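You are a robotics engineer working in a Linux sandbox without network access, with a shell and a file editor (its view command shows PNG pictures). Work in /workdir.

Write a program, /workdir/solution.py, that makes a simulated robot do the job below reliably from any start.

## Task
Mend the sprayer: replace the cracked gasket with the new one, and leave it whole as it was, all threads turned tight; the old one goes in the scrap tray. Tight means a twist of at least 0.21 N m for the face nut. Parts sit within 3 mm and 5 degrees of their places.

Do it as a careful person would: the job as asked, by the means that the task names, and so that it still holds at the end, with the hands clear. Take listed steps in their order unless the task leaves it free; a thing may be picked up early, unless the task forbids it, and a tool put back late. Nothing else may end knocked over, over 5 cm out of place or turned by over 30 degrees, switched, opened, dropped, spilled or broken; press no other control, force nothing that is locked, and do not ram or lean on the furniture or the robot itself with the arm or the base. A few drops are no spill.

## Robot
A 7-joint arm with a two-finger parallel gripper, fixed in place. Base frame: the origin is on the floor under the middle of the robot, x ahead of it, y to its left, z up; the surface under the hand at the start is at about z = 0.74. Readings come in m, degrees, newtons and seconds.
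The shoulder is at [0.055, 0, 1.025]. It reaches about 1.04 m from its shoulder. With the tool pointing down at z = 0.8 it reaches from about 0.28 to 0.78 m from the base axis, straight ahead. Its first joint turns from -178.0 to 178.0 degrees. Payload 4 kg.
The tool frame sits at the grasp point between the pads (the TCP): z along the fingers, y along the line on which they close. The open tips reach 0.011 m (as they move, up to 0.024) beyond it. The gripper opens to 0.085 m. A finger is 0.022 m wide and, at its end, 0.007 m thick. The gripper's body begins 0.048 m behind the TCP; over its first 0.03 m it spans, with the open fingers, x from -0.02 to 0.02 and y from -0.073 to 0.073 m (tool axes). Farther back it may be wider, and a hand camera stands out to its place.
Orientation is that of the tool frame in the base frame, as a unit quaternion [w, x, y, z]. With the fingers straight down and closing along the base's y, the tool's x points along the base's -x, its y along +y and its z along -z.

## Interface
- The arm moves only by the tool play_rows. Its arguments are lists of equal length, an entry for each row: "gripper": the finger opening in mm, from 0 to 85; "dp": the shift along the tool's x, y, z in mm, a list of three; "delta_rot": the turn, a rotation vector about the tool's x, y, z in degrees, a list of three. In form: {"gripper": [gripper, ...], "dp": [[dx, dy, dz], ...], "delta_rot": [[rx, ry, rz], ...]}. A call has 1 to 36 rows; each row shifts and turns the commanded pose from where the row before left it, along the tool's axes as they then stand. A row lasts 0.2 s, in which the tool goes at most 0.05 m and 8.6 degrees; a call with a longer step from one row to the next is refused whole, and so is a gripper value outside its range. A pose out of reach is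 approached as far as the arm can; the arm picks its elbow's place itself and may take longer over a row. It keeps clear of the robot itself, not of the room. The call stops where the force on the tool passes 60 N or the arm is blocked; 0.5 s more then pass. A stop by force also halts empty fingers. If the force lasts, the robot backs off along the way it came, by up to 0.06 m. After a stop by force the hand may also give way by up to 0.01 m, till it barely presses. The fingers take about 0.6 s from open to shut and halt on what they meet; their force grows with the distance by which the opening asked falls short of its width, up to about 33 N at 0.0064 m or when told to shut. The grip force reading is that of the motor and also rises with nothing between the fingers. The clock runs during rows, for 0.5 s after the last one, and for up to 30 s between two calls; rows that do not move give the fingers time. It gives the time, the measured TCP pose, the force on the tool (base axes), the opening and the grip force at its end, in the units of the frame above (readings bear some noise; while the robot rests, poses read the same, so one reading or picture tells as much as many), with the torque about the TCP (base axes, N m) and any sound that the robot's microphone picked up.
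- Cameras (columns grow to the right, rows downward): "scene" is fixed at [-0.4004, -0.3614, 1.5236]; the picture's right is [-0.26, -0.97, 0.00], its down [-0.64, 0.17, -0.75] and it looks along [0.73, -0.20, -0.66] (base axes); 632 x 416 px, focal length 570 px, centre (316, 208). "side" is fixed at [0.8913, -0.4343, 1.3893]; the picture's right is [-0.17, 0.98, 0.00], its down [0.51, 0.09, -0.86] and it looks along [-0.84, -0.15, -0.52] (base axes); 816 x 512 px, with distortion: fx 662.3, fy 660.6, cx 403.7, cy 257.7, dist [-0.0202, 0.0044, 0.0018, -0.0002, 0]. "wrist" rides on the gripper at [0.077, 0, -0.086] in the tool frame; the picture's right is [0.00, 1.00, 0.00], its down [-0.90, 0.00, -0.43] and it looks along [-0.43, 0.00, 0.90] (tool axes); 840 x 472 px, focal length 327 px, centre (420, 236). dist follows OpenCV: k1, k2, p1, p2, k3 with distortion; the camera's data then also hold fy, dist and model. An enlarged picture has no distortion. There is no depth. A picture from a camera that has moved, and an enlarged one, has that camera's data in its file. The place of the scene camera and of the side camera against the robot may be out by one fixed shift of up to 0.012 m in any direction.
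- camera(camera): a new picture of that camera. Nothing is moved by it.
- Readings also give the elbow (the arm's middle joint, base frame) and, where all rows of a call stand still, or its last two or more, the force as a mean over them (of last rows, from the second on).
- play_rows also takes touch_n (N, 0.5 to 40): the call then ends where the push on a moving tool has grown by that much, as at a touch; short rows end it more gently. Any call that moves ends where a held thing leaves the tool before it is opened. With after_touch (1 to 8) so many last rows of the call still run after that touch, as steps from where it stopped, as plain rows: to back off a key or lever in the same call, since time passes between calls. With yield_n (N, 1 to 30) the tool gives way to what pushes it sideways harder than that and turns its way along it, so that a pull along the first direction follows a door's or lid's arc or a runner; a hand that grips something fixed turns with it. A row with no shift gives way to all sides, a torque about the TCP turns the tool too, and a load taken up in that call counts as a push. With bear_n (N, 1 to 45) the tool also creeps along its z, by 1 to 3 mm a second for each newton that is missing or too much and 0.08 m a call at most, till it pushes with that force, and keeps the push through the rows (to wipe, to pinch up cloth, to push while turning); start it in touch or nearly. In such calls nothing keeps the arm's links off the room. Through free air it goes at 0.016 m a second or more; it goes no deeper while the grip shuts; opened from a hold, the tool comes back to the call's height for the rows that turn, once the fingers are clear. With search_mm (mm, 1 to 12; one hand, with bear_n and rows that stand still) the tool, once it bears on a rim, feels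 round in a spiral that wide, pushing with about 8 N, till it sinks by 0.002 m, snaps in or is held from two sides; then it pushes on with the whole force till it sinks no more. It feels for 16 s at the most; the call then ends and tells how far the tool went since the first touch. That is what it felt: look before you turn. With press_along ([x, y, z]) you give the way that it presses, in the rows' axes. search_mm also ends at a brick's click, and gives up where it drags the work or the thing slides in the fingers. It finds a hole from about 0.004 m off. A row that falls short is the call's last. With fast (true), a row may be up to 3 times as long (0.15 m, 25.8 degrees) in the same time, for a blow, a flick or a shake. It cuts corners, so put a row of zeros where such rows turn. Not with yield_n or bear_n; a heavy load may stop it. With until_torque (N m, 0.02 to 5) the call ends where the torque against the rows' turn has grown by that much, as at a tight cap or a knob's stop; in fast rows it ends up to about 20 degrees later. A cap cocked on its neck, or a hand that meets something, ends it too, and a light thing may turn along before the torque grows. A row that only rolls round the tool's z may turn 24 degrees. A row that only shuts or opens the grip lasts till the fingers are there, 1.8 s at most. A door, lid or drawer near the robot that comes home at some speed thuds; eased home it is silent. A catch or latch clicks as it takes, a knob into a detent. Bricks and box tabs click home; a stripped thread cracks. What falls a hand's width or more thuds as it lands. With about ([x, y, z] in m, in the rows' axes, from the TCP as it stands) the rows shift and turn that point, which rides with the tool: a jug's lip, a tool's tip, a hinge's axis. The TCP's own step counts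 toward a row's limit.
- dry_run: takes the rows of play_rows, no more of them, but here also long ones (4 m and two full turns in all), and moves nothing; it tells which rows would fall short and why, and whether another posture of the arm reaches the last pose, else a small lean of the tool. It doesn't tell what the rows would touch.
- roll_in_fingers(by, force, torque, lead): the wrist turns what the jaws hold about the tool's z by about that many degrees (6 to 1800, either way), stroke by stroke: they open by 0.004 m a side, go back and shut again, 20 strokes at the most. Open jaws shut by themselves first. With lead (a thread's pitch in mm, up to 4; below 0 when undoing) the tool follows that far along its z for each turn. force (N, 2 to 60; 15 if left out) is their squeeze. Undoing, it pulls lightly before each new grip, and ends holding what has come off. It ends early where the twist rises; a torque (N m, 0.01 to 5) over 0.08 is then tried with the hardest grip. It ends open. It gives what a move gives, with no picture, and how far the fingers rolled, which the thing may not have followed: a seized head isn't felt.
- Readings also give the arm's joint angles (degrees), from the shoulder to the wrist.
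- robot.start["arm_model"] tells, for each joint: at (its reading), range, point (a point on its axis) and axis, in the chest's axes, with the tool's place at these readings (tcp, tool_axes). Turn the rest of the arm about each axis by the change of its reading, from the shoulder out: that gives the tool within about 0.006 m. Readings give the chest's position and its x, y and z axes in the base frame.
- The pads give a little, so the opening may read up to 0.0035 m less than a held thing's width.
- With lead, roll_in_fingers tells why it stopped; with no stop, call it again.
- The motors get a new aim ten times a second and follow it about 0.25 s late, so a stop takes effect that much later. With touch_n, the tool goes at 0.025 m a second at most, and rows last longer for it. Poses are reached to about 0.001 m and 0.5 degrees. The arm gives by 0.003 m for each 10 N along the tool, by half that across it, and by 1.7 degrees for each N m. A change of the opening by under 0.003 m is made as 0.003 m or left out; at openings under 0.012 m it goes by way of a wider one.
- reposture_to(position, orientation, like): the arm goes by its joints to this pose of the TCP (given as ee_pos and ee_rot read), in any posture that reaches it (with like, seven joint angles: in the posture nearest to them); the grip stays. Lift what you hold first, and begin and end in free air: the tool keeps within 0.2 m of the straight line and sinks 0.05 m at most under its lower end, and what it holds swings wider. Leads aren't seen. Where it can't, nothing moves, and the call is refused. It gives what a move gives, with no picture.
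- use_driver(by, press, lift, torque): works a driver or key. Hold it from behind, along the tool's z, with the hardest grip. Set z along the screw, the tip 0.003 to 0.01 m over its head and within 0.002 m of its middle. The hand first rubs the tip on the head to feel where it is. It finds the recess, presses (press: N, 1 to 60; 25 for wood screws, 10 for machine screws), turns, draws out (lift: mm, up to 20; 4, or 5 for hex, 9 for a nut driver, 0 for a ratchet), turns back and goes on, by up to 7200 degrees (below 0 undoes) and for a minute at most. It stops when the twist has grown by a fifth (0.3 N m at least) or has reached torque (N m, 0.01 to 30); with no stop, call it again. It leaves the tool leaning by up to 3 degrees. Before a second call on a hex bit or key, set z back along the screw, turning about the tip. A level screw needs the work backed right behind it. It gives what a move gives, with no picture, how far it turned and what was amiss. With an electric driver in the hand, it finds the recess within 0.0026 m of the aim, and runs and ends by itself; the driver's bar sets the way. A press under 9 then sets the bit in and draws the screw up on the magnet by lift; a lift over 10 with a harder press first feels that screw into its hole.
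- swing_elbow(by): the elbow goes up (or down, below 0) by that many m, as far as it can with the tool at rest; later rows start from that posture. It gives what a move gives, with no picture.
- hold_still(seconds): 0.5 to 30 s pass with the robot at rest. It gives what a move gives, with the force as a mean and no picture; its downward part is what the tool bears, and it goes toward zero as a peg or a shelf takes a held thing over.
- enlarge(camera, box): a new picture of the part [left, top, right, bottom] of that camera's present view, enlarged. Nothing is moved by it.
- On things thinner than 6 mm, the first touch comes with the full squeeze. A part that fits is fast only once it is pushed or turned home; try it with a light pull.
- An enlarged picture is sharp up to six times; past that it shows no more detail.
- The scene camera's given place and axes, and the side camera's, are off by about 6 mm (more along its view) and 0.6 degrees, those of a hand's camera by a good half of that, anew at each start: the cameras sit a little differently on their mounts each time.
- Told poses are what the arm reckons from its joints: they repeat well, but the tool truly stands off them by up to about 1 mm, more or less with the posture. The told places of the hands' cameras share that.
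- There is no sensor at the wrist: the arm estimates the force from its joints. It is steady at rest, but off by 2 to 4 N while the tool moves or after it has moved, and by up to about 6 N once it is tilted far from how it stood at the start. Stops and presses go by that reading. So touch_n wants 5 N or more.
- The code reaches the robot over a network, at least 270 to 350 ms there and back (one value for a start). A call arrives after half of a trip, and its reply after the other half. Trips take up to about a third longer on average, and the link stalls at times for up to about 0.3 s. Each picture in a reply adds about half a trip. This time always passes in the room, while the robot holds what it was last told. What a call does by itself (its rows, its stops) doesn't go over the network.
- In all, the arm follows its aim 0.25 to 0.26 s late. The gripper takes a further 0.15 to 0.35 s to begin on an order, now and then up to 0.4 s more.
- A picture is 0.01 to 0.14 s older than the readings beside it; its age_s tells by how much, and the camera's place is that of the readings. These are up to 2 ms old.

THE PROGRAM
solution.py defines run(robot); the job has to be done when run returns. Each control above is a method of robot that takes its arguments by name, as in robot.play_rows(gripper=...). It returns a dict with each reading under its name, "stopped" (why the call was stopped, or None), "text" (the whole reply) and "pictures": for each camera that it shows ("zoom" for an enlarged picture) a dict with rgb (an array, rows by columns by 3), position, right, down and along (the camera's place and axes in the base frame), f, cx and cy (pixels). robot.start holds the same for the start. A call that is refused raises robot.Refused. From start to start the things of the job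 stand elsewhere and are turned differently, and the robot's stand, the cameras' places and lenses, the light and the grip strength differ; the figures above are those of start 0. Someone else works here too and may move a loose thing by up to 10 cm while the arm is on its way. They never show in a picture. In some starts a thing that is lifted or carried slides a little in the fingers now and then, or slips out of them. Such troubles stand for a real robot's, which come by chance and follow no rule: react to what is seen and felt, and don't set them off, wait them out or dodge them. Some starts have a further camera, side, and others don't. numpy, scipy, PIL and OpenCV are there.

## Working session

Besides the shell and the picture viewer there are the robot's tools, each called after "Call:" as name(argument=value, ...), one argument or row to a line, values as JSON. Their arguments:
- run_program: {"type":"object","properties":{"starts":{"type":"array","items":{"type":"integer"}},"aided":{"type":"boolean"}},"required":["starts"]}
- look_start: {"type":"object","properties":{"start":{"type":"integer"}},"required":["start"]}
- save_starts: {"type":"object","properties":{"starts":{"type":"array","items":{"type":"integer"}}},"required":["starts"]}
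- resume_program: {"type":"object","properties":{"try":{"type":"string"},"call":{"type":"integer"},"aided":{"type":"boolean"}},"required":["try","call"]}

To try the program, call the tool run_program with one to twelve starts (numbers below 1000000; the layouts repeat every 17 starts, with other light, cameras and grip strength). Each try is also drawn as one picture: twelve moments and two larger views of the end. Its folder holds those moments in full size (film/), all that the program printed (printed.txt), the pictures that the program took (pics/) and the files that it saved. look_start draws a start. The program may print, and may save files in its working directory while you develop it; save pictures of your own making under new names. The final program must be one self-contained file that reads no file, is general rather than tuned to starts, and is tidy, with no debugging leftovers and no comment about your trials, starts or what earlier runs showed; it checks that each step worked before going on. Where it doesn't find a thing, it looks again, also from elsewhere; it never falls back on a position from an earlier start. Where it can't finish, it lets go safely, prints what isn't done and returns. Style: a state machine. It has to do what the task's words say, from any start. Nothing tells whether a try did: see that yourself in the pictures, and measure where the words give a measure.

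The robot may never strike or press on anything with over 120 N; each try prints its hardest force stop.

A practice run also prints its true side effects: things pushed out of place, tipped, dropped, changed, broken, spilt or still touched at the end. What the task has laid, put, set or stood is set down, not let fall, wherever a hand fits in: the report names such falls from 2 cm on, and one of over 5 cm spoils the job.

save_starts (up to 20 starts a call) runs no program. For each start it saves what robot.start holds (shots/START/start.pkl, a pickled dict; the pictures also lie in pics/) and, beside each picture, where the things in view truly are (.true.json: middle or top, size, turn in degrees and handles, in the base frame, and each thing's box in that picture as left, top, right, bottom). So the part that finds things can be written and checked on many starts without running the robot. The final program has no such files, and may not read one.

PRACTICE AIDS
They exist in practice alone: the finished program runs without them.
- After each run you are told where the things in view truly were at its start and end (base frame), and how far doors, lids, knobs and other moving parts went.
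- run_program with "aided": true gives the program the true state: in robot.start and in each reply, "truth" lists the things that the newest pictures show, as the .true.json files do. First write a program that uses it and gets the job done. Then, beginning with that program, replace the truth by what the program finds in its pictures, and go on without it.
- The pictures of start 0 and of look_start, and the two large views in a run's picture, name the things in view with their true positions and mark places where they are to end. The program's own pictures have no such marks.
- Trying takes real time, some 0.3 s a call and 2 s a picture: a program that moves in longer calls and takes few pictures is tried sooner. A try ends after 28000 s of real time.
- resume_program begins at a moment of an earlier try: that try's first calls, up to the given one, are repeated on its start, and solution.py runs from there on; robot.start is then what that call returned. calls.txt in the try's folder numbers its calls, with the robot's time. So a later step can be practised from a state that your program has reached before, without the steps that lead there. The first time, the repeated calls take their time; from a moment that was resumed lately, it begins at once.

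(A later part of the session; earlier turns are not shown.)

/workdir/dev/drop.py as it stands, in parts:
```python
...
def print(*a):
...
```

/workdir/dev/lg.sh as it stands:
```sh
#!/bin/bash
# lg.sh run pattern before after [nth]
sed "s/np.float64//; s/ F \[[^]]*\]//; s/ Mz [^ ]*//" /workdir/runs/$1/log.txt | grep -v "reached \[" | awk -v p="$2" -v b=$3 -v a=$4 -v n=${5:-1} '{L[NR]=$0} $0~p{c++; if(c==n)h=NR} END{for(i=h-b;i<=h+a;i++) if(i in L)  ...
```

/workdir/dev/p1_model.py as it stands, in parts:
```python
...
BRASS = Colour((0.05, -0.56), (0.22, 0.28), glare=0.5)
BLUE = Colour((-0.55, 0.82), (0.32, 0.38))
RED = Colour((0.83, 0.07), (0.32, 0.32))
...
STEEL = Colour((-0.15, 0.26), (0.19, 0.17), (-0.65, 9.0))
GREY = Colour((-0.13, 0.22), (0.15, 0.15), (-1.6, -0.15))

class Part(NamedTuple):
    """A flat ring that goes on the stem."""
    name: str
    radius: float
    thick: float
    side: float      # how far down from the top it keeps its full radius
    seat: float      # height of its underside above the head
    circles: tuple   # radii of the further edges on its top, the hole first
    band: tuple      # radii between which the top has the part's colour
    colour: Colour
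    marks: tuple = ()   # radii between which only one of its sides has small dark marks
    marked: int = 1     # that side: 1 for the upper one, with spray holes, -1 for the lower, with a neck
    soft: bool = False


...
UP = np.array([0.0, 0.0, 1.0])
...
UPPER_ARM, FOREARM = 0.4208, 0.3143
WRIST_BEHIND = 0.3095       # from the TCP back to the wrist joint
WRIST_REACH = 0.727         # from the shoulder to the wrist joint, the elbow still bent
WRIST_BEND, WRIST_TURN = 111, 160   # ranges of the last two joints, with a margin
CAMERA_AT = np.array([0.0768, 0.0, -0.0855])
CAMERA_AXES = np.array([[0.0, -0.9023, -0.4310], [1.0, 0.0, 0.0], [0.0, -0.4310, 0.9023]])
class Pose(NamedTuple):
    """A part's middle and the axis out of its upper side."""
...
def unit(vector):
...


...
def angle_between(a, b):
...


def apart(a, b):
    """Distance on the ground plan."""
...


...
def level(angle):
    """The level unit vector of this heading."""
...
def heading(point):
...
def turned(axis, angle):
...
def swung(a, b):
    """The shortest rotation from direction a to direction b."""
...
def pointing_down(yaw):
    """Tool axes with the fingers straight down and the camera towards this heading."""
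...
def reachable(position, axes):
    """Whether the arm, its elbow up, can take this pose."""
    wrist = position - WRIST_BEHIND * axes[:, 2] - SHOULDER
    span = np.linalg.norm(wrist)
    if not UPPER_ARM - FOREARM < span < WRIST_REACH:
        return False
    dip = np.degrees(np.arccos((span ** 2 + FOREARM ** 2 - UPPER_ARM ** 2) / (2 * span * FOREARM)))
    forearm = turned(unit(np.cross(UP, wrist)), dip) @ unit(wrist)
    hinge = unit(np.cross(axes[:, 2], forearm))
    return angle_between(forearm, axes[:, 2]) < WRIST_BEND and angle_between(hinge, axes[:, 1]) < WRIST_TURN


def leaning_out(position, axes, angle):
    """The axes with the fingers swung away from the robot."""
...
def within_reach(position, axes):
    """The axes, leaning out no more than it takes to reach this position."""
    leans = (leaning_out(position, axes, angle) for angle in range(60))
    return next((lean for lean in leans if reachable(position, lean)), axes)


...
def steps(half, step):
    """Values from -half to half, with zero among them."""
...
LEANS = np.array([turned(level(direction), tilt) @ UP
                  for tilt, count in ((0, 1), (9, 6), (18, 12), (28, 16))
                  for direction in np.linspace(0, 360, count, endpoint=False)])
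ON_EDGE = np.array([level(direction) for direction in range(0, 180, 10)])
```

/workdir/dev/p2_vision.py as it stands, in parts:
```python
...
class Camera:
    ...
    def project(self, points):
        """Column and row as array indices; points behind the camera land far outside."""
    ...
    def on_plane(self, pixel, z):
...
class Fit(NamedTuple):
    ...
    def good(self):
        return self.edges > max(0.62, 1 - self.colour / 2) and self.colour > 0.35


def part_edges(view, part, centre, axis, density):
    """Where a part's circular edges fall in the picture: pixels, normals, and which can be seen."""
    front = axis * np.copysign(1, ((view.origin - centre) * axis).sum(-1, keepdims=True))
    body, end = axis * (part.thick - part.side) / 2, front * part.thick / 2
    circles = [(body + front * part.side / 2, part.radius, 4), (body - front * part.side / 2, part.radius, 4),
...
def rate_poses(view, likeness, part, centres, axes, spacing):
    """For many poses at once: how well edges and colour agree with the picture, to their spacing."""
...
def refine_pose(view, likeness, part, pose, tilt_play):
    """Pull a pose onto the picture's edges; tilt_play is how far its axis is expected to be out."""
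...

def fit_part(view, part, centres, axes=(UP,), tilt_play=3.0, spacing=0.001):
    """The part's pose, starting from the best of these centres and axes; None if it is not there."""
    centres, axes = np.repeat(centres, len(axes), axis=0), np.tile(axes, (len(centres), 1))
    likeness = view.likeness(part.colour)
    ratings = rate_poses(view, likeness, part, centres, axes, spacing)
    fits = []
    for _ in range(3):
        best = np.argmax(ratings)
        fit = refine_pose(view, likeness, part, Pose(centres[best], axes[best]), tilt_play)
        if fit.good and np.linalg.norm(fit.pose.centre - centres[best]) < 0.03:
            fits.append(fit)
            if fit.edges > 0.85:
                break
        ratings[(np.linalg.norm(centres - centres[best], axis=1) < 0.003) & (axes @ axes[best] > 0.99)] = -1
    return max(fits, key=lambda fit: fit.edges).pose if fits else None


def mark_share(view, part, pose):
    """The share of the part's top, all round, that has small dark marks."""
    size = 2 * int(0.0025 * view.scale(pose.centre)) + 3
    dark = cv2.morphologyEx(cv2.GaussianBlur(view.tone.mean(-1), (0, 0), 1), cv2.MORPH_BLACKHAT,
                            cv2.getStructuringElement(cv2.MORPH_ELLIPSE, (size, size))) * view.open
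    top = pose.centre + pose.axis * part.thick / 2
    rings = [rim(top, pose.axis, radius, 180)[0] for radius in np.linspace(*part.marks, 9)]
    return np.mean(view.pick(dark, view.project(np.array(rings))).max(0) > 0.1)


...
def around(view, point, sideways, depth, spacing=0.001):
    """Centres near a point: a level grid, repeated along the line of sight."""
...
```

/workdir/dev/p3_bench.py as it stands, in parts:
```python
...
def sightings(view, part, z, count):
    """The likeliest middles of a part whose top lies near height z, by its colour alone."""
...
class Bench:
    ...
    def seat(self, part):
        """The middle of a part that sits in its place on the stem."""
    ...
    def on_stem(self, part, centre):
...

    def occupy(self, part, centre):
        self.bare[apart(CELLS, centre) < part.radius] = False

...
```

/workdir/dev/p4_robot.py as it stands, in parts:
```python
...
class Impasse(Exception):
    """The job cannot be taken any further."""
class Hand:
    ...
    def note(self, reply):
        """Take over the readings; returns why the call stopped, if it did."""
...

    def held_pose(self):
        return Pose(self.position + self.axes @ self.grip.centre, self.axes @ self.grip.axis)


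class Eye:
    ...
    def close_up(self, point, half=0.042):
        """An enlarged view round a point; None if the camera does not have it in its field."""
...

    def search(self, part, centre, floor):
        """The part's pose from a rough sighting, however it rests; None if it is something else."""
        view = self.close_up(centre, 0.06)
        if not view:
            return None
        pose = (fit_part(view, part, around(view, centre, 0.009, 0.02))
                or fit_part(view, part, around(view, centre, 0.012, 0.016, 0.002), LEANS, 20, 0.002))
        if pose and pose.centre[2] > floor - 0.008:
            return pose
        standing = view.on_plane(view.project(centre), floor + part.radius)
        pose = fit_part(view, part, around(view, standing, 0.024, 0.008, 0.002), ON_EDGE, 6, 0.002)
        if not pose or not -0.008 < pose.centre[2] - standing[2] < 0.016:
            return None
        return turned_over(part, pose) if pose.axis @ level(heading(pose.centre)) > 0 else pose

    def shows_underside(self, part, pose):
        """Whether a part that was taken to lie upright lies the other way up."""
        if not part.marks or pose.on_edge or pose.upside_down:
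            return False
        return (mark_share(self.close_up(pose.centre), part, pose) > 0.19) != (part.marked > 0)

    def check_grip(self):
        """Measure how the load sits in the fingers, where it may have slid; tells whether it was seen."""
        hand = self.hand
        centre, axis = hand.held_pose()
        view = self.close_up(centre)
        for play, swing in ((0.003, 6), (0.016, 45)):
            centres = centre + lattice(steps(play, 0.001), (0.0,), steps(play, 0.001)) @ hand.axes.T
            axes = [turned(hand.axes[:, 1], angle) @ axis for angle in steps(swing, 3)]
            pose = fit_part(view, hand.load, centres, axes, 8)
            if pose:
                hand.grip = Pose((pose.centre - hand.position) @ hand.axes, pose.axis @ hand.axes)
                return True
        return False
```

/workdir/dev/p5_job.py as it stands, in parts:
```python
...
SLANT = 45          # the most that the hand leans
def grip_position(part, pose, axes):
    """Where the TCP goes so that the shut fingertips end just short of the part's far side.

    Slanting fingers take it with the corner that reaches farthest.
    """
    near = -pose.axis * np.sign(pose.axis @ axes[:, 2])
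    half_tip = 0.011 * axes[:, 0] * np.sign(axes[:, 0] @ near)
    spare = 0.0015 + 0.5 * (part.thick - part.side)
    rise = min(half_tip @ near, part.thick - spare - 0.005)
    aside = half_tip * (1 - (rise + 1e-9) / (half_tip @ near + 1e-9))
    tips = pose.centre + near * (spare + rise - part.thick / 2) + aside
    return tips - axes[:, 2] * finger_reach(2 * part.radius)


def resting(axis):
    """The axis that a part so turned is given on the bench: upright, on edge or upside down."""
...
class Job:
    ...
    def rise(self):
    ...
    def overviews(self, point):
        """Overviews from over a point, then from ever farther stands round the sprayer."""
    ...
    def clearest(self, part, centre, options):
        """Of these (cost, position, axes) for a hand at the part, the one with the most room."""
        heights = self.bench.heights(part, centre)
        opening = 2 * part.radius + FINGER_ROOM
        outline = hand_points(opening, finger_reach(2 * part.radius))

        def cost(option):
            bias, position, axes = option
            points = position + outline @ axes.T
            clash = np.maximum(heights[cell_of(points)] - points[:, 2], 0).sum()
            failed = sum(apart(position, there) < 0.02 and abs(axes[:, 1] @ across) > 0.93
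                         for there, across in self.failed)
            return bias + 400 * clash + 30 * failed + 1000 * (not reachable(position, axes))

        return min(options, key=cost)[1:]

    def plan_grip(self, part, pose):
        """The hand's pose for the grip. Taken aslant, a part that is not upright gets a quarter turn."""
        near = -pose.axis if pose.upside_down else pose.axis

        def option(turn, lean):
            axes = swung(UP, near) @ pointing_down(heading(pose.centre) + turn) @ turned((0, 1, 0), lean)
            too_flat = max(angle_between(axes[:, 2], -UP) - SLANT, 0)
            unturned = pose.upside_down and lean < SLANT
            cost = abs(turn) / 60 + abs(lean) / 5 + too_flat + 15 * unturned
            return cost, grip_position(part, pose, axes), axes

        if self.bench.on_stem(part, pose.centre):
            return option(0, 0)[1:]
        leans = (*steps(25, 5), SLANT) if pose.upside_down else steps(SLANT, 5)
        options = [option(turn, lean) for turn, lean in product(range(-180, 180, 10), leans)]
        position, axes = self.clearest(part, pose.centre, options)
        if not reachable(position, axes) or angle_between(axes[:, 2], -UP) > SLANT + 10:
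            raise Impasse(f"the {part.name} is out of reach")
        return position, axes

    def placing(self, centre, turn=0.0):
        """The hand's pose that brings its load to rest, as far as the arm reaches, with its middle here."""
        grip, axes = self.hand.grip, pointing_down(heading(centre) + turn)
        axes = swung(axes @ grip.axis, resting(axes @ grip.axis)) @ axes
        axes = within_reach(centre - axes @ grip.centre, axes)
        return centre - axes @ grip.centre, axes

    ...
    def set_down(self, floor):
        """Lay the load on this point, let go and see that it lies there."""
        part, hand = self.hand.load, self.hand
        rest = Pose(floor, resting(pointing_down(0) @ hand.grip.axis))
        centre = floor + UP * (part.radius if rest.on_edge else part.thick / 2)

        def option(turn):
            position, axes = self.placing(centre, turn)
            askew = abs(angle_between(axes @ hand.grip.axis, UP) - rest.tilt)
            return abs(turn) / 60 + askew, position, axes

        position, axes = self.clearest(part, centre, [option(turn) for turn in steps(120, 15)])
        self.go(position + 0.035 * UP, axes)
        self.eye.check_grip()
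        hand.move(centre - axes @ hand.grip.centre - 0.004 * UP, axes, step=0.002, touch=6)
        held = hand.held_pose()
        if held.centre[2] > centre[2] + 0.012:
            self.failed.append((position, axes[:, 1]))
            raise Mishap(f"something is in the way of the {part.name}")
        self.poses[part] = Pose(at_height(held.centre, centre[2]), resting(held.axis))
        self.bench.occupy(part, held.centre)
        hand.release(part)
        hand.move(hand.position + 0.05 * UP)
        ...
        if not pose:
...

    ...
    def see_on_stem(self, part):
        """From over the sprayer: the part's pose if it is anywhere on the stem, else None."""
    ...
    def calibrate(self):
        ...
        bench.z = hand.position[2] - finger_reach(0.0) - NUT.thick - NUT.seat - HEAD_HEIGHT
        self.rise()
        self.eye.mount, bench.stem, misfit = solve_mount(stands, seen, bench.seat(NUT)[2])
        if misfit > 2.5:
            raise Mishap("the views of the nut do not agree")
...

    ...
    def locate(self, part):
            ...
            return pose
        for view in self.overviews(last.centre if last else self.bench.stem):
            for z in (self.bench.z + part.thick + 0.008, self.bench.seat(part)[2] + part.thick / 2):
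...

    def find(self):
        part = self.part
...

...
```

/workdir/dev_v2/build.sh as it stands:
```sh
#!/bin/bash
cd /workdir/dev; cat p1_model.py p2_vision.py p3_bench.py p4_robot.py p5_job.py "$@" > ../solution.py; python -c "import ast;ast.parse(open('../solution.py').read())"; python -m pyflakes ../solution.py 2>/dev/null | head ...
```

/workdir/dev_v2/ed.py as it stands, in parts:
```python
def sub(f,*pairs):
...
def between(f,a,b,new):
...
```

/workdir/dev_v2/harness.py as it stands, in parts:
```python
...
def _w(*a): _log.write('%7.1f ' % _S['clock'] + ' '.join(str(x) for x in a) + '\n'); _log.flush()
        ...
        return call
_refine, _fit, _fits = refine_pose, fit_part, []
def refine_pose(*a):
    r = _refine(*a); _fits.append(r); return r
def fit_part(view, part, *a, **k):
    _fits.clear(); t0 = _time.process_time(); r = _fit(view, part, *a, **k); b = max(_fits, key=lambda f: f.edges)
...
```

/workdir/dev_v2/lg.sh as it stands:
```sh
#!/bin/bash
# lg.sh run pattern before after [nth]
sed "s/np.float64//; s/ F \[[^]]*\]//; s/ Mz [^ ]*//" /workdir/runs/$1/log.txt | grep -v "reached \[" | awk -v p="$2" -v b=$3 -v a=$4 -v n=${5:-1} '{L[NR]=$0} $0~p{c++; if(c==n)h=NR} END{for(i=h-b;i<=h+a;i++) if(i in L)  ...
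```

```bash
cd /workdir/dev; cat data.py; ./lg.sh 029_start28 "DROP" 0 60 2 | grep -v "camera\|STATE next\|enlarge" | cut -c1-150
```

```text
import pickle, cv2, glob, numpy as np
def load(f):
    d = pickle.load(open(f,'rb'))
    if d['rgb'].ndim < 3: d['rgb'] = cv2.imdecode(d['rgb'], 1)
    return d
def tr(d, name):
    for t in d.get('truth') or []:
        if t['name']==name: return t
def montage(ims, cols, w, h=None, labels=None, out='/tmp/a.png'):
    h = h or int(w*0.5625); cs=[]
    for i,im in enumerate(ims):
        if im.dtype!=np.uint8: im=np.clip(im,0,255).astype(np.uint8)
        if im.ndim==2: im=np.dstack([im]*3)
        s=min(w/im.shape[1],h/im.shape[0]); r=cv2.resize(im,None,fx=s,fy=s,interpolation=cv2.INTER_AREA if s<1 else cv2.INTER_LINEAR)
        c=np.zeros((h,w,3),np.uint8); c[:min(h,r.shape[0]),:min(w,r.shape[1])]=r[:h,:w]
        if labels: cv2.putText(c,labels[i],(4,14),0,0.45,(0,0,0),3); cv2.putText(c,labels[i],(4,14),0,0.45,(255,255,255),1)
        cs.append(c)
    while len(cs)%cols: cs.append(np.zeros_like(cs[0]))
    cv2.imwrite(out,np.vstack([np.hstack(cs[i:i+cols]) for i in range(0,len(cs),cols)])[...,::-1])
PRINT DROP out 40
#201 play 6  [611.2, -381.1, 925.1] j7 -9.9 gap 85.1 0.1 heard: thud
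PRINT PARK: the flow disc slipped out of the fingers
STATE recover flow disc
#202 play 3  [611.1, -381.2, 925.0] j7 -9.9 gap 85.1 0.0 
#203 play 1  [611.1, -381.1, 925.0] j7 -9.9 gap 85.1 0.0 
STATE find flow disc
#204 play 2  [576.0, -435.2, 924.5] j7 -8.5 gap 85.1 0.1 
fit flow disc NONE e0.66 c0.46 t0.3 [580.6, -440.3, 856.8] err [-85.4, -8.3, 107.8] tt 10  seat [5.2, -4.0, 5.4] 0.4s
fit flow disc NONE e0.71 c0.46 t0.2 [580.5, -440.2, 856.5] err [-85.5, -8.2, 107.5] tt 10  seat [5.1, -3.8, 5.0] 0.5s
#206 play 1  [575.9, -436.6, 924.0] j7 -8.4 gap 85.1 0.0 
fit flow disc ok e0.81 c0.99 t0.4 [363.1, -329.7, 756.3] err [-302.9, 102.3, 7.3] tt 10   0.3s
STATE pick flow disc
#209 play 6  [362.7, -327.9, 924.6] j7 -2.4 gap 63.3 0.0 
#210 play 3 {'touch_n': 15} [364.5, -328.8, 824.5] j7 -9.8 gap 63.3 0.2 
fit flow disc NONE e0.38 c0.97 t7.4 [356.4, -326.7, 754.6] err [-309.6, 105.3, 5.6] tt 10   0.5s
PRINT PICK: the flow disc is no longer there
STATE recover flow disc
#212 play 3  [364.6, -329.0, 824.8] j7 -9.8 gap 63.3 0.1 
#213 play 3  [363.8, -329.3, 924.8] j7 -2.3 gap 63.3 0.1 
STATE find flow disc
#214 play 3  [363.6, -329.7, 924.0] j7 -19.2 gap 85.1 0.0 
fit flow disc ok e0.86 c0.93 t0.7 [354.9, -327.5, 758.2] err [-311.1, 104.5, 9.2] tt 10   0.1s
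STATE pick flow disc
#217 play 3 {'touch_n': 15} [355.0, -325.5, 826.5] j7 -33.2 gap 63.3 0.1 
fit flow disc ok e0.83 c0.92 t0.5 [353.7, -327.5, 754.4] err [-312.3, 104.5, 5.4] tt 10   0.4s
PRINT marks 0.37 tt 10
#220 play 1 {'touch_n': 15} [354.4, -325.7, 802.8] j7 -35.9 gap 63.3 0.1 
#221 play 8 {'touch_n': 8} [353.6, -327.7, 773.5] j7 -37.5 gap 63.3 0.1 
#223 play 1  [354.5, -327.0, 773.7] j7 -37.7 gap 63.3 0.0 
#224 play 3  [355.1, -327.9, 777.8] j7 -37.4 gap 0.0 34.8 
PRINT PICK: the fingers did not close on the flow disc
STATE recover flow disc
#225 play 3  [354.8, -327.9, 778.1] j7 -37.3 gap 63.6 0.0 
#226 play 4  [354.4, -326.1, 920.0] j7 -27.8 gap 63.6 0.1 
STATE find flow disc
#227 play 2  [355.6, -327.8, 923.4] j7 -19.3 gap 85.1 0.1 
fit flow disc NONE e0.18 c0.45 t2.8 [362.5, -317.4, 755.2] err [-303.5, 114.6, 6.2] tt 10   0.5s
#230 play 1  [355.1, -326.5, 924.8] j7 -19.4 gap 85.1 0.0 
fit flow disc NONE e0.12 c1.00 t4.0 [-123.3, -464.4, 732.6] err [-789.3, -32.4, -16.4] tt 10   0.5s
fit flow disc NONE e0.17 c1.00 t25.1 [-173.7, -470.1, 704.0] err [-839.7, -38.1, -45.0] tt 10   0.9s
fit flow disc ok e0.80 c1.00 t90.3 [-53.5, -437.2, 771.7] err [-719.5, -5.2, 22.7] tt 10   0.9s
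STATE pick flow disc
#233 play 1  [355.5, -326.9, 964.0] j7 -17.2 gap 63.3 0.1 
#234 play 11  [-9.2, -407.5, 963.0] j7 -111.7 gap 63.3 0.0 out of reach, approached as far as the arm can: row 10 (row 10: joint 4 at its end (1 is at
PRINT PICK: the arm fell short of its aim
STATE recover flow disc
#235 play 3  [-9.3, -407.6, 963.3] j7 -111.3 gap 63.3 0.0 
```

```bash
cd /workdir/dev; cat > fs.py <<'E'
import re,sys,glob,numpy as np
rows=[]
for f in sum((glob.glob('/workdir/runs/%s_start*/log.txt'%r) for r in sys.argv[1:]),[]):
    st='';prev=''
    for l in open(f):
        m=re.match(r'\s*\S+ STATE (\w+)',l)
        if m: st=m[1]
        m=re.search(r'fit (\w+ \w+) ok e(\S+) c(\S+) t(\S+) \[(.*?)\] err \[(.*?)\] tt (\d+)(.*)',l)
        if m and st=='find':
            err=np.linalg.norm(eval(m[6])); rows.append((m[1],float(m[2]),float(m[3]),float(m[4]),err,int(m[7]),'seat' in m[8],f.split('/')[-2],l.split()[0]))
for name in sorted({r[0] for r in rows}):
    t=sorted(r[1] for r in rows if r[0]==name and r[4]<12 and not r[6]); fl=sorted((r[1],r[2],round(r[3])) for r in rows if r[0]==name and r[4]>=12)
    print(name,'true n',len(t),t[:10],'\n    false',len(fl),fl[-12:])
E
python fs.py 027 029
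```

```text
cracked gasket true n 97 [0.97, 0.98, 0.98, 0.98, 0.98, 0.98, 0.99, 0.99, 0.99, 0.99] 
    false 4 [(0.63, 0.75, 95), (0.78, 0.46, 0), (0.99, 0.79, 0), (1.0, 0.41, 95)]
face nut true n 33 [0.72, 0.74, 0.79, 0.85, 0.86, 0.9, 0.91, 0.92, 0.92, 0.92] 
    false 9 [(0.75, 0.86, 1), (0.76, 0.5, 104), (0.79, 0.64, 94), (0.92, 0.93, 3), (0.93, 0.5, 99), (0.93, 0.5, 99), (0.94, 0.5, 99), (0.96, 0.5, 180), (0.97, 0.51, 180)]
flow disc true n 21 [0.72, 0.95, 0.95, 0.95, 0.95, 0.97, 0.97, 0.98, 0.98, 0.98] 
    false 51 [(0.86, 0.93, 1), (0.87, 0.82, 1), (0.88, 1.0, 90), (0.9, 0.9, 0), (0.91, 0.66, 1), (0.92, 0.79, 0), (0.93, 0.95, 0), (0.95, 1.0, 90), (0.97, 1.0, 0), (0.97, 1.0, 90), (0.97, 1.0, 90), (1.0, 0.96, 180)]
new gasket true n 43 [0.99, 0.99, 0.99, 0.99, 0.99, 0.99, 0.99, 0.99, 0.99, 0.99] 
    false 3 [(0.92, 0.9, 0), (0.99, 1.0, 0), (0.99, 1.0, 15)]
spray face true n 44 [0.94, 0.94, 0.94, 0.94, 0.94, 0.94, 0.94, 0.94, 0.94, 0.95] 
    false 34 [(1.0, 0.99, 180), (1.0, 0.99, 180), (1.0, 0.99, 180), (1.0, 1.0, 180), (1.0, 1.0, 180), (1.0, 1.0, 180), (1.0, 1.0, 180), (1.0, 1.0, 180), (1.0, 1.0, 180), (1.0, 1.0, 180), (1.0, 1.0, 180), (1.0, 1.0, 180)]
```

```bash
cd /workdir/dev; ./lg.sh 029_start21 "DROP" 0 175 1 | grep -v "camera\|STATE next\|enlarge\|NONE" | cut -c1-150 | head -60; ./lg.sh 029_start24 "lies upside down" 2 45 2 | grep -v "camera\|STATE next\|enlarge" | cut -c1-150
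```

```text
PRINT DROP out 42
#45 play 6  [363.2, -545.6, 925.0] j7 3.8 gap 85.3 0.1 heard: thud
PRINT PARK: the face nut slipped out of the fingers
STATE recover face nut
#46 play 3  [363.2, -545.6, 924.9] j7 3.8 gap 85.3 0.1 
#47 play 1  [363.2, -545.6, 924.9] j7 3.8 gap 85.3 0.0 
STATE find face nut
#48 play 2  [350.9, -615.6, 924.9] j7 2.6 gap 85.3 0.0 
#50 play 1  [349.6, -614.3, 924.4] j7 2.4 gap 85.3 0.0 
#56 play 4  [331.6, -576.7, 1039.9] j7 2.7 gap 85.3 0.1 
#61 play 6  [498.3, -404.4, 1040.4] j7 1.8 gap 85.3 0.0 
#66 play 12  [94.3, -598.7, 1039.7] j7 6.0 gap 85.3 0.1 
#71 play 7  [248.0, -407.1, 1040.1] j7 3.5 gap 85.3 0.0 
#76 play 4  [271.8, -451.5, 1099.2] j7 2.3 gap 85.3 0.0 
fit face nut ok e0.74 c0.81 t0.3 [513.9, -698.4, 739.8] err [1.9, -1.4, -7.2] tt 180   0.3s
STATE pick face nut
#80 play 10  [511.2, -691.2, 965.7] j7 1.6 gap 46.1 0.2 
#81 play 4 {'touch_n': 15} [509.2, -693.0, 811.5] j7 2.1 gap 46.1 0.0 
fit face nut ok e0.76 c0.95 t0.9 [512.3, -696.4, 743.0] err [0.3, 0.6, -4.0] tt 180   0.3s
PRINT marks 0.27 tt 180
PRINT PICK: the face nut lies upside down
STATE recover face nut
#84 play 3  [509.2, -693.0, 811.4] j7 2.1 gap 46.1 0.1 
#85 play 3  [508.7, -692.1, 925.1] j7 2.2 gap 46.1 0.1 
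STATE find face nut
#86 play 1  [513.0, -697.6, 924.5] j7 1.7 gap 85.3 0.1 
fit face nut ok e0.96 c1.00 t179.7 [512.4, -696.5, 748.4] err [0.4, 0.5, 1.4] tt 180   0.1s
STATE pick face nut
#89 play 2  [512.8, -697.4, 965.4] j7 1.7 gap 46.4 0.0 
#90 play 5  [511.3, -681.7, 965.5] j7 -43.8 gap 46.1 0.0 
#91 play 4 {'touch_n': 15} [511.4, -681.9, 818.0] j7 -50.5 gap 46.1 0.1 
fit face nut ok e0.94 c0.86 t179.2 [512.4, -696.3, 746.9] err [0.4, 0.7, -0.1] tt 180   0.1s
#93 play 1 {'touch_n': 15} [511.5, -681.9, 797.1] j7 -52.0 gap 46.1 0.1 
#94 play 8 {'touch_n': 8} [511.1, -681.4, 767.2] j7 -52.7 gap 46.1 0.1 
#96 play 1  [511.2, -681.4, 767.5] j7 -52.6 gap 46.1 0.1 
#97 play 3  [511.3, -681.8, 767.6] j7 -52.6 gap 0.0 35.1 stopped in row 2: the held thing left the tool; the commanded pose is now the measured one
PRINT PICK: the fingers did not close on the face nut
STATE recover face nut
#98 play 3  [511.4, -681.7, 767.4] j7 -52.6 gap 46.4 0.1 
#99 play 4  [511.5, -681.4, 924.8] j7 -44.7 gap 46.4 0.0 
STATE find face nut
#100 play 2  [510.6, -681.9, 965.0] j7 -42.9 gap 85.3 0.1 
#101 play 5  [513.3, -697.3, 964.8] j7 1.7 gap 85.3 0.1 
#102 play 1  [513.1, -697.7, 929.6] j7 2.1 gap 85.3 0.0 
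#105 play 1  [512.4, -697.1, 925.4] j7 1.8 gap 85.3 0.0 
fit face nut ok e0.86 c0.95 t3.9 [517.8, -742.5, 743.5] err [-0.2, 0.5, -3.5] tt 180   0.2s
STATE pick face nut
#108 play 1  [512.6, -697.6, 964.9] j7 1.7 gap 46.4 0.0 
#109 play 1  [510.0, -733.6, 965.1] j7 3.2 gap 46.4 0.1 
#110 play 4 {'touch_n': 15} [511.1, -734.6, 816.1] j7 5.6 gap 46.4 0.1 
fit face nut ok e0.87 c0.93 t4.5 [517.5, -742.8, 744.2] err [-0.5, 0.2, -2.8] tt 180   0.2s
PRINT marks 0.12 tt 180
#113 play 1 {'touch_n': 15} [509.4, -734.7, 795.9] j7 6.1 gap 46.4 0.1 
#114 play 8 {'touch_n': 8} [510.3, -734.1, 766.4] j7 5.8 gap 46.4 0.0 
#116 play 3  [509.4, -735.4, 767.6] j7 5.7 gap 29.9 43.9 
#117 play 6 {'touch_n': 12} [509.9, -733.7, 790.2] j7 5.4 gap 29.9 43.4 
STATE carry face nut
fit face nut ok e0.77 c0.84 t2.9 [516.9, -742.4, 765.7] err [-0.1, 0.6, -4.3] tt 180 tool [-2.2, 0.4, 26.5]  0.3s
STATE park face nut
#119 play 8  [511.0, -733.4, 967.0] j7 2.5 gap 29.9 44.3 
PRINT marks 0.45 tt 180
PRINT PICK: the face nut lies upside down
STATE recover face nut
#202 play 3  [278.4, -421.9, 814.6] j7 -51.8 gap 46.5 0.1 
#203 play 3  [278.2, -422.0, 925.6] j7 -45.5 gap 46.5 0.0 
STATE find face nut
#204 play 1  [276.2, -422.4, 924.3] j7 -44.0 gap 85.1 0.0 
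fit face nut ok e0.96 c0.50 t179.8 [277.3, -421.4, 747.5] err [47.3, -55.4, -0.5] tt 180   0.1s
STATE pick face nut
#207 play 2  [276.8, -422.2, 964.9] j7 -42.0 gap 46.5 0.3 
#208 play 10  [285.6, -410.1, 965.6] j7 -136.3 gap 46.5 0.0 
#209 play 4 {'touch_n': 15} [285.6, -408.2, 817.2] j7 -157.1 gap 46.5 0.1 
fit face nut ok e0.94 c0.99 t179.2 [277.4, -421.4, 746.9] err [47.4, -55.4, -1.1] tt 180   0.1s
#211 play 1 {'touch_n': 15} [284.9, -410.2, 797.5] j7 -159.2 gap 46.5 0.1 
#212 play 8 {'touch_n': 8} [285.1, -410.1, 767.3] j7 -163.2 gap 46.5 0.1 
#214 play 3  [285.6, -409.9, 767.8] j7 -163.2 gap 0.0 29.0 
PRINT PICK: the fingers did not close on the face nut
STATE recover face nut
#215 play 3  [285.6, -409.9, 767.8] j7 -163.2 gap 45.9 0.0 
#216 play 4  [286.0, -409.6, 925.3] j7 -143.0 gap 45.9 0.0 
STATE find face nut
#217 play 1  [286.3, -409.9, 964.5] j7 -137.2 gap 84.8 0.1 
#218 play 10  [276.9, -422.7, 964.9] j7 -40.6 gap 84.8 0.1 
#219 play 1  [277.8, -422.5, 924.9] j7 -44.1 gap 84.8 0.0 
fit face nut NONE e0.46 c0.57 t165.8 [266.1, -430.5, 732.3] err [-2.9, 5.5, -14.7] tt 180   0.5s
#222 play 1  [277.8, -422.5, 924.7] j7 -43.6 gap 84.8 0.1 
fit face nut NONE e0.03 c0.38 t0.5 [360.5, -444.8, 950.7] err [91.5, -8.8, 203.7] tt 180   0.4s
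fit face nut NONE e0.77 c0.00 t39.5 [474.6, -274.4, 820.4] err [205.6, 161.6, 73.4] tt 180   0.8s
fit face nut NONE e0.03 c0.50 t87.4 [376.4, -415.8, 925.4] err [107.4, 20.2, 178.4] tt 180   0.9s
fit face nut NONE e0.00 c0.37 t0.0 [-216.4, -409.2, 759.4] err [-485.4, 26.8, 12.4] tt 180   0.2s
fit face nut NONE e0.00 c0.41 t28.0 [-269.5, -418.1, 739.4] err [-538.5, 17.9, -7.6] tt 180   0.6s
fit face nut NONE e0.00 c0.50 t90.0 [-263.3, -416.4, 746.9] err [-532.3, 19.6, -0.1] tt 180   0.7s
fit face nut NONE e0.04 c0.50 t0.2 [296.4, -365.8, 885.4] err [27.4, 70.2, 138.4] tt 180   0.4s
fit face nut NONE e0.76 c0.00 t39.2 [-712.9, 4813.4, -3380.0] err [-981.9, 5249.4, -4127.0] tt 180   0.8s
fit face nut NONE e0.03 c0.50 t88.9 [303.6, -440.9, 946.1] err [34.6, -4.9, 199.1] tt 180   0.9s
#227 play 7  [201.2, -623.6, 1040.1] j7 -12.3 gap 84.8 0.0 
```

```bash
cd /workdir/dev; python - <<'E'
from ed import sub, between
sub('p1_model.py',
'''WRIST_REACH = 0.727         # from the shoulder to the wrist joint, the elbow still bent
WRIST_BEND, WRIST_TURN = 111, 160   # ranges of the last two joints, with a margin
''','''WRIST_NEAR, WRIST_FAR = 0.29, 0.727     # from the shoulder, the elbow neither folded nor straight
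WRIST_BEND, WRIST_TURN = 111, 140       # ranges of the last two joints, with a margin
''',
'''    if not UPPER_ARM - FOREARM < span < WRIST_REACH:''','''    if np.hypot(*wrist[:2]) < WRIST_NEAR or span > WRIST_FAR:''',
'''    """The axes, leaning out no more than it takes to reach this position."""
    leans = (leaning_out(position, axes, angle) for angle in range(60))
''','''    """The axes, leaning out or in no more than it takes to reach this position."""
    leans = (leaning_out(position, axes, angle) for angle in sorted(range(-45, 46), key=abs))
''')
between('p1_model.py','class Part(NamedTuple)','WORN = ','''class Marks(NamedTuple):
    """Small dark marks that only one side of a part has: spray holes, or the shadow of a neck."""
    band: tuple      # radii between which they lie
    share: float     # how much of that band they cover at the least
    upper: bool      # whether they are on the upper side


class Part(NamedTuple):
    """A flat ring that goes on the stem."""
    name: str
    radius: float
    thick: float
    side: float      # how far down from the top it keeps its full radius
    seat: float      # height of its underside above the head
    circles: tuple   # radii of the further edges on its top, the hole first
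    band: tuple      # radii between which the top has the part's colour
    colour: Colour
    marks: Marks = None
    soft: bool = False


OLD = Part("cracked gasket", 0.026, 0.008, 0.008, 0.0, (0.01035,), (0.013, 0.024), GREY, soft=True)
NEW = Part("new gasket", 0.026, 0.008, 0.008, 0.0, (0.01035,), (0.013, 0.024), RED, soft=True)
DISC = Part("flow disc", 0.0236, 0.009, 0.009, 0.008, (0.0046,), (0.007, 0.0215), STEEL,
            Marks((0.015, 0.017), 0.13, True))
FACE = Part("spray face", 0.029, 0.014, 0.014, 0.017, (0.0046, 0.0245), (0.0257, 0.028), BLUE,
            Marks((0.017, 0.021), 0.25, True))
NUT = Part("face nut", 0.015, 0.015, 0.011, 0.031, (0.00425,), (0.006, 0.0135), BRASS,
           Marks((0.007, 0.01), 0.07, False))
PARTS = (OLD, NEW, DISC, FACE, NUT)
''')
between('p2_vision.py','def fit_part(','def mark_share(','''def best_fit(view, part, centres, axes=(UP,), tilt_play=3.0, spacing=0.001):
    """The part's fit, starting from the best of these centres and axes; None if it is not there."""
    centres, axes = np.repeat(centres, len(axes), axis=0), np.tile(axes, (len(centres), 1))
    likeness = view.likeness(part.colour)
    ratings = rate_poses(view, likeness, part, centres, axes, spacing)
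    fits = []
    for _ in range(3):
        best = np.argmax(ratings)
        fit = refine_pose(view, likeness, part, Pose(centres[best], axes[best]), tilt_play)
        if fit.good and np.linalg.norm(fit.pose.centre - centres[best]) < 0.03:
            fits.append(fit)
            if fit.sure:
                break
        ratings[(np.linalg.norm(centres - centres[best], axis=1) < 0.003) & (axes @ axes[best] > 0.99)] = -1
    return max(fits, key=lambda fit: fit.edges, default=None)


def fit_part(*arguments, **options):
    """The pose of the best fit, or None."""
    fit = best_fit(*arguments, **options)
    return fit and fit.pose


def mistaken(view, part, fit):
    """Whether another part explains what is seen there better."""
    centres = around(view, fit.pose.centre, 0.004, 0.024)
    rivals = (best_fit(view, other, centres, (fit.pose.axis,)) for other in PARTS if other is not part)
    return any(rival and rival.edges > fit.edges for rival in rivals)


''')
sub('p2_vision.py',
'''and self.colour > 0.35

''','''and self.colour > 0.35

    @property
    def sure(self):
        return self.edges > 0.88

''',
'np.linspace(*part.marks, 9)','np.linspace(*part.marks.band, 9)')
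between('p4_robot.py','    def search(self','    def check_grip(','''    def search(self, part, centre, floor):
        """The part's fit from a rough sighting, however it rests; None if it is something else."""
        view = self.close_up(centre, 0.06)
        if not view:
            return None
        fit = (best_fit(view, part, around(view, centre, 0.009, 0.02))
               or best_fit(view, part, around(view, centre, 0.012, 0.016, 0.002), LEANS, 20, 0.002))
        if not fit or fit.pose.centre[2] < floor - 0.008:
            standing = view.on_plane(view.project(centre), floor + part.radius)
            fit = best_fit(view, part, around(view, standing, 0.024, 0.008, 0.002), ON_EDGE, 6, 0.002)
            if not fit or not -0.008 < fit.pose.centre[2] - standing[2] < 0.016:
                return None
        return None if mistaken(view, part, fit) else fit

    def shows_underside(self, part, pose):
        """Whether a part that was taken to lie upright lies the other way up."""
        if not part.marks or pose.on_edge or pose.upside_down:
            return False
        return (mark_share(self.close_up(pose.centre), part, pose) > part.marks.share) != part.marks.upper

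''')
sub('p4_robot.py','''    def held_pose(self):''','''    def raise_elbow(self):
        self.note(self.robot.swing_elbow(by=0.3))

    def held_pose(self):''')
sub('p5_job.py',
'rise = min(half_tip @ near, part.thick - spare - 0.005)','rise = min(half_tip @ near, part.side - spare - 0.005)',
'''            askew = abs(angle_between(axes @ hand.grip.axis, UP) - rest.tilt)
            return abs(turn) / 60 + askew, position, axes
''','''            askew = abs(angle_between(axes @ hand.grip.axis, UP) - rest.tilt)
            return askew + (abs(abs(turn) - 90) / 5 if rest.on_edge else abs(turn) / 60), position, axes
''',
'''        rest = Pose(floor, resting(pointing_down(0) @ hand.grip.axis))
''','''        rest = Pose(floor, resting(pointing_down(0) @ hand.grip.axis))
''',
'''        self.rise()
        if not self.calibrated:''','''        self.rise()
        self.hand.raise_elbow()
        if not self.calibrated:''',
''' + 30 * failed + 1000 * (not reachable(position, axes))
''',''' + 30 * failed
''',
'''        heights = self.bench.heights(part, centre)
        opening =''','''        options = [option for option in options if reachable(*option[1:])]
        if not options:
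            raise Impasse(f"the hand cannot reach the {part.name}'s place")
        heights = self.bench.heights(part, centre)
        opening =''')
between('p5_job.py','    def plan_grip(','    def placing(','''    def plan_grip(self, part, pose):
        """The hand's pose for the grip. Taken aslant, a part that is not upright gets a quarter turn."""
        if self.bench.on_stem(part, pose.centre):
            axes = swung(UP, pose.axis) @ pointing_down(heading(pose.centre))
            return grip_position(part, pose, axes), axes
        options = []
        for side, turn, lean in product((1, -1), range(-180, 180, 10), (-SLANT, *steps(25, 5), SLANT)):
            axes = swung(UP, unit(side * pose.axis + 1e-9 * level(0))) @ pointing_down(heading(pose.centre) + turn)
            axes = axes @ turned((0, 1, 0), lean)
            if angle_between(axes[:, 2], -UP) < SLANT + 4:
                tilt = angle_between(resting(pointing_down(0) @ (pose.axis @ axes)), UP)
                options.append((abs(turn) / 60 + abs(lean) / 5 + tilt / 4, grip_position(part, pose, axes), axes))
        return self.clearest(part, pose.centre, options)

''')
between('p5_job.py','''        for view in self.overviews(last.centre if last else self.bench.stem):''','    def find(self)','''        fits = []
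        for view in self.overviews(last.centre if last else self.bench.stem):
            fits += filter(None, (self.eye.search(part, centre, self.bench.z)
                                  for centre in self.bench.candidates(view, part)))
            if any(fit.sure for fit in fits):
                break
        else:
            pose = self.see_on_stem(part)
        return pose or (max(fits, key=lambda fit: fit.edges).pose if fits else None)

''')
sub('p3_bench.py','''    def occupy(self''','''    def candidates(self, view, part):
        """Sightings of a part on the bench and on the sprayer's head, as far as the view is steep."""
        low = sightings(view, part, self.z + part.thick + 0.008, 4)
        high = sightings(view, part, self.seat(part)[2] + part.thick / 2, 3)
        return ([centre for centre in low if apart(centre, view.origin) < 1.4 * (view.origin[2] - self.z)]
                + [centre for centre in high if apart(centre, self.stem) < 0.04])

    def occupy(self''')
sub('harness.py','_refine, _fit, _fits = refine_pose, fit_part, []','_refine, _fit, _fits = refine_pose, best_fit, []','def fit_part(view, part, *a, **k):','def best_fit(view, part, *a, **k):')
E
cat >> harness.py <<'E'
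_mist = mistaken
def mistaken(view, part, fit):
    global best_fit
    keep, best_fit = best_fit, _fit
    r = _mist(view, part, fit); best_fit = keep
    if r: _w('PRINT rival')
    return r
E
grep -n "swung(" p*.py
```

```text
p1_model.py:153:def swung(a, b):
p4_robot.py:64:        swing = swung(self.axes[:, 2], axes[:, 2])
p5_job.py:145:            axes = swung(UP, pose.axis) @ pointing_down(heading(pose.centre))
p5_job.py:149:            axes = swung(UP, unit(side * pose.axis + 1e-9 * level(0))) @ pointing_down(heading(pose.centre) + turn)
p5_job.py:159:        axes = swung(axes @ grip.axis, resting(axes @ grip.axis)) @ axes
```

```bash
cd /workdir/dev; python - <<'E'
from ed import sub, between
between('p5_job.py','    def plan_grip(','    def placing(','''    def plan_grip(self, part, pose):
        """The hand's pose for the grip. Taken aslant, a part that is not upright gets a quarter turn."""
        def facing(axis, turn=0.0, lean=0.0):
            return swung(UP, axis) @ pointing_down(heading(pose.centre) + turn) @ turned((0, 1, 0), lean)

        if self.bench.on_stem(part, pose.centre):
            return grip_position(part, pose, facing(pose.axis)), facing(pose.axis)
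        options = []
        for side, turn, lean in product((1, -1), range(-180, 180, 10), (-SLANT, *steps(25, 5), SLANT)):
            axes = facing(side * pose.axis, turn, lean)
            if angle_between(axes[:, 2], -UP) < SLANT + 4:
                tilt_left = angle_between(resting(pointing_down(0) @ (pose.axis @ axes)), UP)
                cost = abs(turn) / 60 + abs(lean) / 5 + tilt_left / 4
                options.append((cost, grip_position(part, pose, axes), axes))
        return self.clearest(part, pose.centre, options)

''')
E
./build.sh harness.py drop.py
```

```text
1473 ../solution.py
```

Call:
run_program(
  starts=[21,23,24,25,26,28,29,30],
  aided=true,
)

```text
start 21: the program ran to its end; ended at 1104 s after 420 calls; force stops 0; side effects: none; picture: runs/030_start21/film.png
truly, at the start (base frame, m): new gasket middle [0.186, -0.565, 0.76], turned 160.0 degrees; flow disc middle [0.35, -0.615, 0.852], turned -180.0 degrees; spray face middle [0.35, -0.615, 0.864], turned -180.0 degrees; face nut middle [0.35, -0.615, 0.878], turned -180.0 degrees; cracked gasket middle [0.35, -0.615, 0.844], turned -180.0 degrees; scrap top [0.081, -0.702, 0.744], turned -178.0 degrees
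truly, at the end (base frame, m): new gasket middle [0.35, -0.615, 0.844], turned -67.0 degrees; flow disc middle [0.35, -0.616, 0.852], turned -113.0 degrees; spray face middle [0.35, -0.615, 0.864], turned 178.0 degrees; face nut middle [0.35, -0.615, 0.878], turned -10.0 degrees; cracked gasket middle [0.082, -0.705, 0.748], turned -153.0 degrees; scrap top [0.082, -0.703, 0.744], turned -178.0 degrees; scrap tray middle [0.082, -0.703, 0.752], turned -178.0 degrees; leaflet middle [0.247, -0.901, 0.873], turned 176.0 degrees; gasket peg middle [0.185, -0.564, 0.753], turned 159.0 degrees
Done: the sprayer is mended.

start 23: the program ran to its end; ended at 830 s after 279 calls; force stops 0; side effects: none; picture: runs/030_start23/film.png
truly, at the start (base frame, m): new gasket middle [0.032, -0.564, 0.76], turned -163.0 degrees; spray face middle [0.3, -0.615, 0.864], turned -180.0 degrees; face nut middle [0.3, -0.615, 0.878], turned -180.0 degrees; cracked gasket middle [0.3, -0.615, 0.844], turned -180.0 degrees; scrap top [0.07, -0.695, 0.744], turned 180.0 degrees; gasket peg middle [0.032, -0.564, 0.753], turned -163.0 degrees
truly, at the end (base frame, m): new gasket middle [0.301, -0.615, 0.844], turned -141.0 degrees; flow disc middle [0.301, -0.615, 0.852], turned 179.0 degrees; spray face middle [0.301, -0.615, 0.864], turned 179.0 degrees; face nut middle [0.3, -0.615, 0.878], turned -12.0 degrees; cracked gasket middle [0.07, -0.696, 0.748], turned 160.0 degrees; scrap top [0.07, -0.695, 0.744], turned -180.0 degrees; scrap tray middle [0.07, -0.695, 0.752], turned -180.0 degrees; gasket peg middle [0.032, -0.564, 0.753], turned -163.0 degrees; leaflet middle [0.323, -0.873, 0.873], turned 177.0 degrees
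Done: the sprayer is mended.

start 24: the program ran to its end; ended at 803 s after 337 calls; force stops 0; side effects: none; picture: runs/030_start24/film.png
truly, at the start (base frame, m): new gasket middle [0.13, -0.492, 0.76], turned 176.0 degrees; flow disc middle [0.2, -0.615, 0.852], turned -180.0 degrees; spray face middle [0.2, -0.615, 0.864], turned -180.0 degrees; face nut middle [0.2, -0.615, 0.878], turned -180.0 degrees; cracked gasket middle [0.2, -0.615, 0.844], turned -180.0 degrees; scrap top [-0.019, -0.642, 0.744], turned -173.0 degrees; gasket peg middle [0.13, -0.492, 0.753], turned 176.0 degrees
truly, at the end (base frame, m): new gasket middle [0.125, -0.788, 0.766], turned 93.0 degrees; flow disc middle [0.284, -0.38, 0.744], turned -173.0 degrees; spray face middle [0.364, -0.466, 0.747], turned -128.0 degrees; face nut middle [0.262, -0.49, 0.747], turned -112.0 degrees; cracked gasket middle [-0.02, -0.644, 0.748], turned -134.0 degrees; scrap top [-0.02, -0.643, 0.744], turned -173.0 degrees; gasket peg middle [0.125, -0.495, 0.753], turned 176.0 degrees
Not done: the new gasket is not fitted; the flow disc is not fitted; the spray face is not fitted; the face nut is not fitted; the nut is not tightened.

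start 25: the program ran to its end; ended at 1031 s after 386 calls; force stops 0; side effects: none; picture: runs/030_start25/film.png
truly, at the start (base frame, m): new gasket middle [0.121, -0.527, 0.76], turned -165.0 degrees; flow disc middle [0.3, -0.615, 0.852], turned -180.0 degrees; spray face middle [0.3, -0.615, 0.864], turned -180.0 degrees; face nut middle [0.3, -0.615, 0.878], turned -180.0 degrees; cracked gasket middle [0.3, -0.615, 0.844], turned -180.0 degrees; scrap top [0.034, -0.69, 0.744], turned 164.0 degrees; gasket peg middle [0.121, -0.527, 0.753], turned -165.0 degrees
truly, at the end (base frame, m): new gasket middle [0.3, -0.616, 0.844], turned 66.0 degrees; flow disc middle [0.3, -0.615, 0.852], turned 39.0 degrees; spray face middle [0.3, -0.615, 0.864], turned 179.0 degrees; face nut middle [0.3, -0.615, 0.878], turned 7.0 degrees; cracked gasket middle [0.033, -0.691, 0.748], turned 157.0 degrees; scrap top [0.034, -0.69, 0.744], turned 164.0 degrees; scrap tray middle [0.034, -0.69, 0.752], turned 164.0 degrees; gasket peg middle [0.121, -0.527, 0.753], turned -165.0 degrees; leaflet middle [0.424, -0.81, 0.873], turned -171.0 degrees
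Done: the sprayer is mended.

start 26: the program ran to its end; ended at 1238 s after 491 calls; force stops 0; side effects: none; picture: runs/030_start26/film.png
truly, at the start (base frame, m): new gasket middle [-0.005, -0.545, 0.76], turned 180.0 degrees; flow disc middle [0.2, -0.615, 0.852], turned -180.0 degrees; spray face middle [0.2, -0.615, 0.864], turned -180.0 degrees; face nut middle [0.2, -0.615, 0.878], turned -180.0 degrees; cracked gasket middle [0.2, -0.615, 0.844], turned -180.0 degrees; scrap top [0.01, -0.704, 0.744], turned -164.0 degrees; gasket peg middle [-0.005, -0.545, 0.753], turned 180.0 degrees
truly, at the end (base frame, m): new gasket middle [0.201, -0.616, 0.844], turned -90.0 degrees; flow disc middle [0.2, -0.616, 0.852], turned -155.0 degrees; spray face middle [0.2, -0.616, 0.864], turned 179.0 degrees; face nut middle [0.2, -0.615, 0.878], turned 44.0 degrees; cracked gasket middle [0.011, -0.705, 0.748], turned 163.0 degrees; scrap top [0.01, -0.704, 0.744], turned -164.0 degrees; scrap tray middle [0.01, -0.704, 0.752], turned -164.0 degrees; gasket peg middle [-0.005, -0.545, 0.753], turned 180.0 degrees; leaflet middle [0.244, -0.919, 0.873], turned -173.0 degrees
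Done: the sprayer is mended.

start 28: the program ran to its end; ended at 1197 s after 400 calls; force stops 0; side effects: none; picture: runs/030_start28/film.png
truly, at the start (base frame, m): new gasket middle [0.355, -0.547, 0.76], turned -103.0 degrees; flow disc middle [0.576, -0.435, 0.852], turned -135.0 degrees; spray face middle [0.576, -0.435, 0.864], turned -135.0 degrees; face nut middle [0.576, -0.435, 0.878], turned -135.0 degrees; cracked gasket middle [0.576, -0.435, 0.844], turned -135.0 degrees; scrap top [0.453, -0.669, 0.744], turned -132.0 degrees
truly, at the end (base frame, m): new gasket middle [0.577, -0.435, 0.844], turned -83.0 degrees; flow disc middle [0.577, -0.435, 0.852], turned 91.0 degrees; spray face middle [0.577, -0.435, 0.864], turned -93.0 degrees; face nut middle [0.576, -0.435, 0.878], turned 35.0 degrees; cracked gasket middle [0.456, -0.674, 0.748], turned -155.0 degrees; scrap top [0.453, -0.669, 0.744], turned -132.0 degrees; scrap tray middle [0.453, -0.669, 0.752], turned -132.0 degrees; gasket peg middle [0.355, -0.547, 0.753], turned -103.0 degrees; leaflet middle [0.758, -0.663, 0.873], turned -136.0 degrees
Done: the sprayer is mended.

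start 29: the program ran to its end; ended at 1191 s after 472 calls; force stops 0; side effects: none; picture: runs/030_start29/film.png
truly, at the start (base frame, m): new gasket middle [0.049, -0.536, 0.76], turned 152.0 degrees; flow disc middle [0.3, -0.615, 0.852], turned -180.0 degrees; spray face middle [0.3, -0.615, 0.864], turned -180.0 degrees; face nut middle [0.3, -0.615, 0.878], turned -180.0 degrees; cracked gasket middle [0.3, -0.615, 0.844], turned -180.0 degrees; scrap top [0.039, -0.733, 0.744], turned 146.0 degrees
truly, at the end (base frame, m): new gasket middle [0.301, -0.615, 0.844], turned 174.0 degrees; flow disc middle [0.3, -0.616, 0.852], turned 167.0 degrees; spray face middle [0.3, -0.614, 0.864], turned 54.0 degrees; face nut middle [0.3, -0.615, 0.878], turned 140.0 degrees; cracked gasket middle [0.038, -0.736, 0.748], turned 158.0 degrees; scrap top [0.039, -0.733, 0.744], turned 146.0 degrees; scrap tray middle [0.039, -0.733, 0.752], turned 146.0 degrees; gasket peg middle [0.049, -0.536, 0.753], turned 152.0 degrees; leaflet middle [0.396, -0.863, 0.873], turned -171.0 degrees
Done: the sprayer is mended.

start 30: the program ran to its end; ended at 1493 s after 615 calls; force stops 0; side effects: none; picture: runs/030_start30/film.png
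truly, at the start (base frame, m): new gasket middle [0.76, -0.1, 0.76], turned -100.0 degrees; flow disc middle [0.715, 0.2, 0.852], turned -90.0 degrees; spray face middle [0.715, 0.2, 0.864], turned -90.0 degrees; face nut middle [0.715, 0.2, 0.878], turned -90.0 degrees; cracked gasket middle [0.715, 0.2, 0.844], turned -90.0 degrees; scrap top [0.759, 0.052, 0.744], turned -95.0 degrees
truly, at the end (base frame, m): new gasket middle [0.716, 0.201, 0.844], turned 78.0 degrees; flow disc middle [0.716, 0.2, 0.852], turned -99.0 degrees; spray face middle [0.716, 0.2, 0.864], turned 86.0 degrees; face nut middle [0.715, 0.2, 0.878], turned -28.0 degrees; cracked gasket middle [0.772, 0.06, 0.748], turned -94.0 degrees; scrap top [0.769, 0.063, 0.744], turned -85.0 degrees; scrap tray middle [0.769, 0.063, 0.752], turned -85.0 degrees; gasket peg middle [0.76, -0.099, 0.753], turned -100.0 degrees; leaflet middle [0.959, 0.227, 0.873], turned -94.0 degrees
Done: the sprayer is mended.
```

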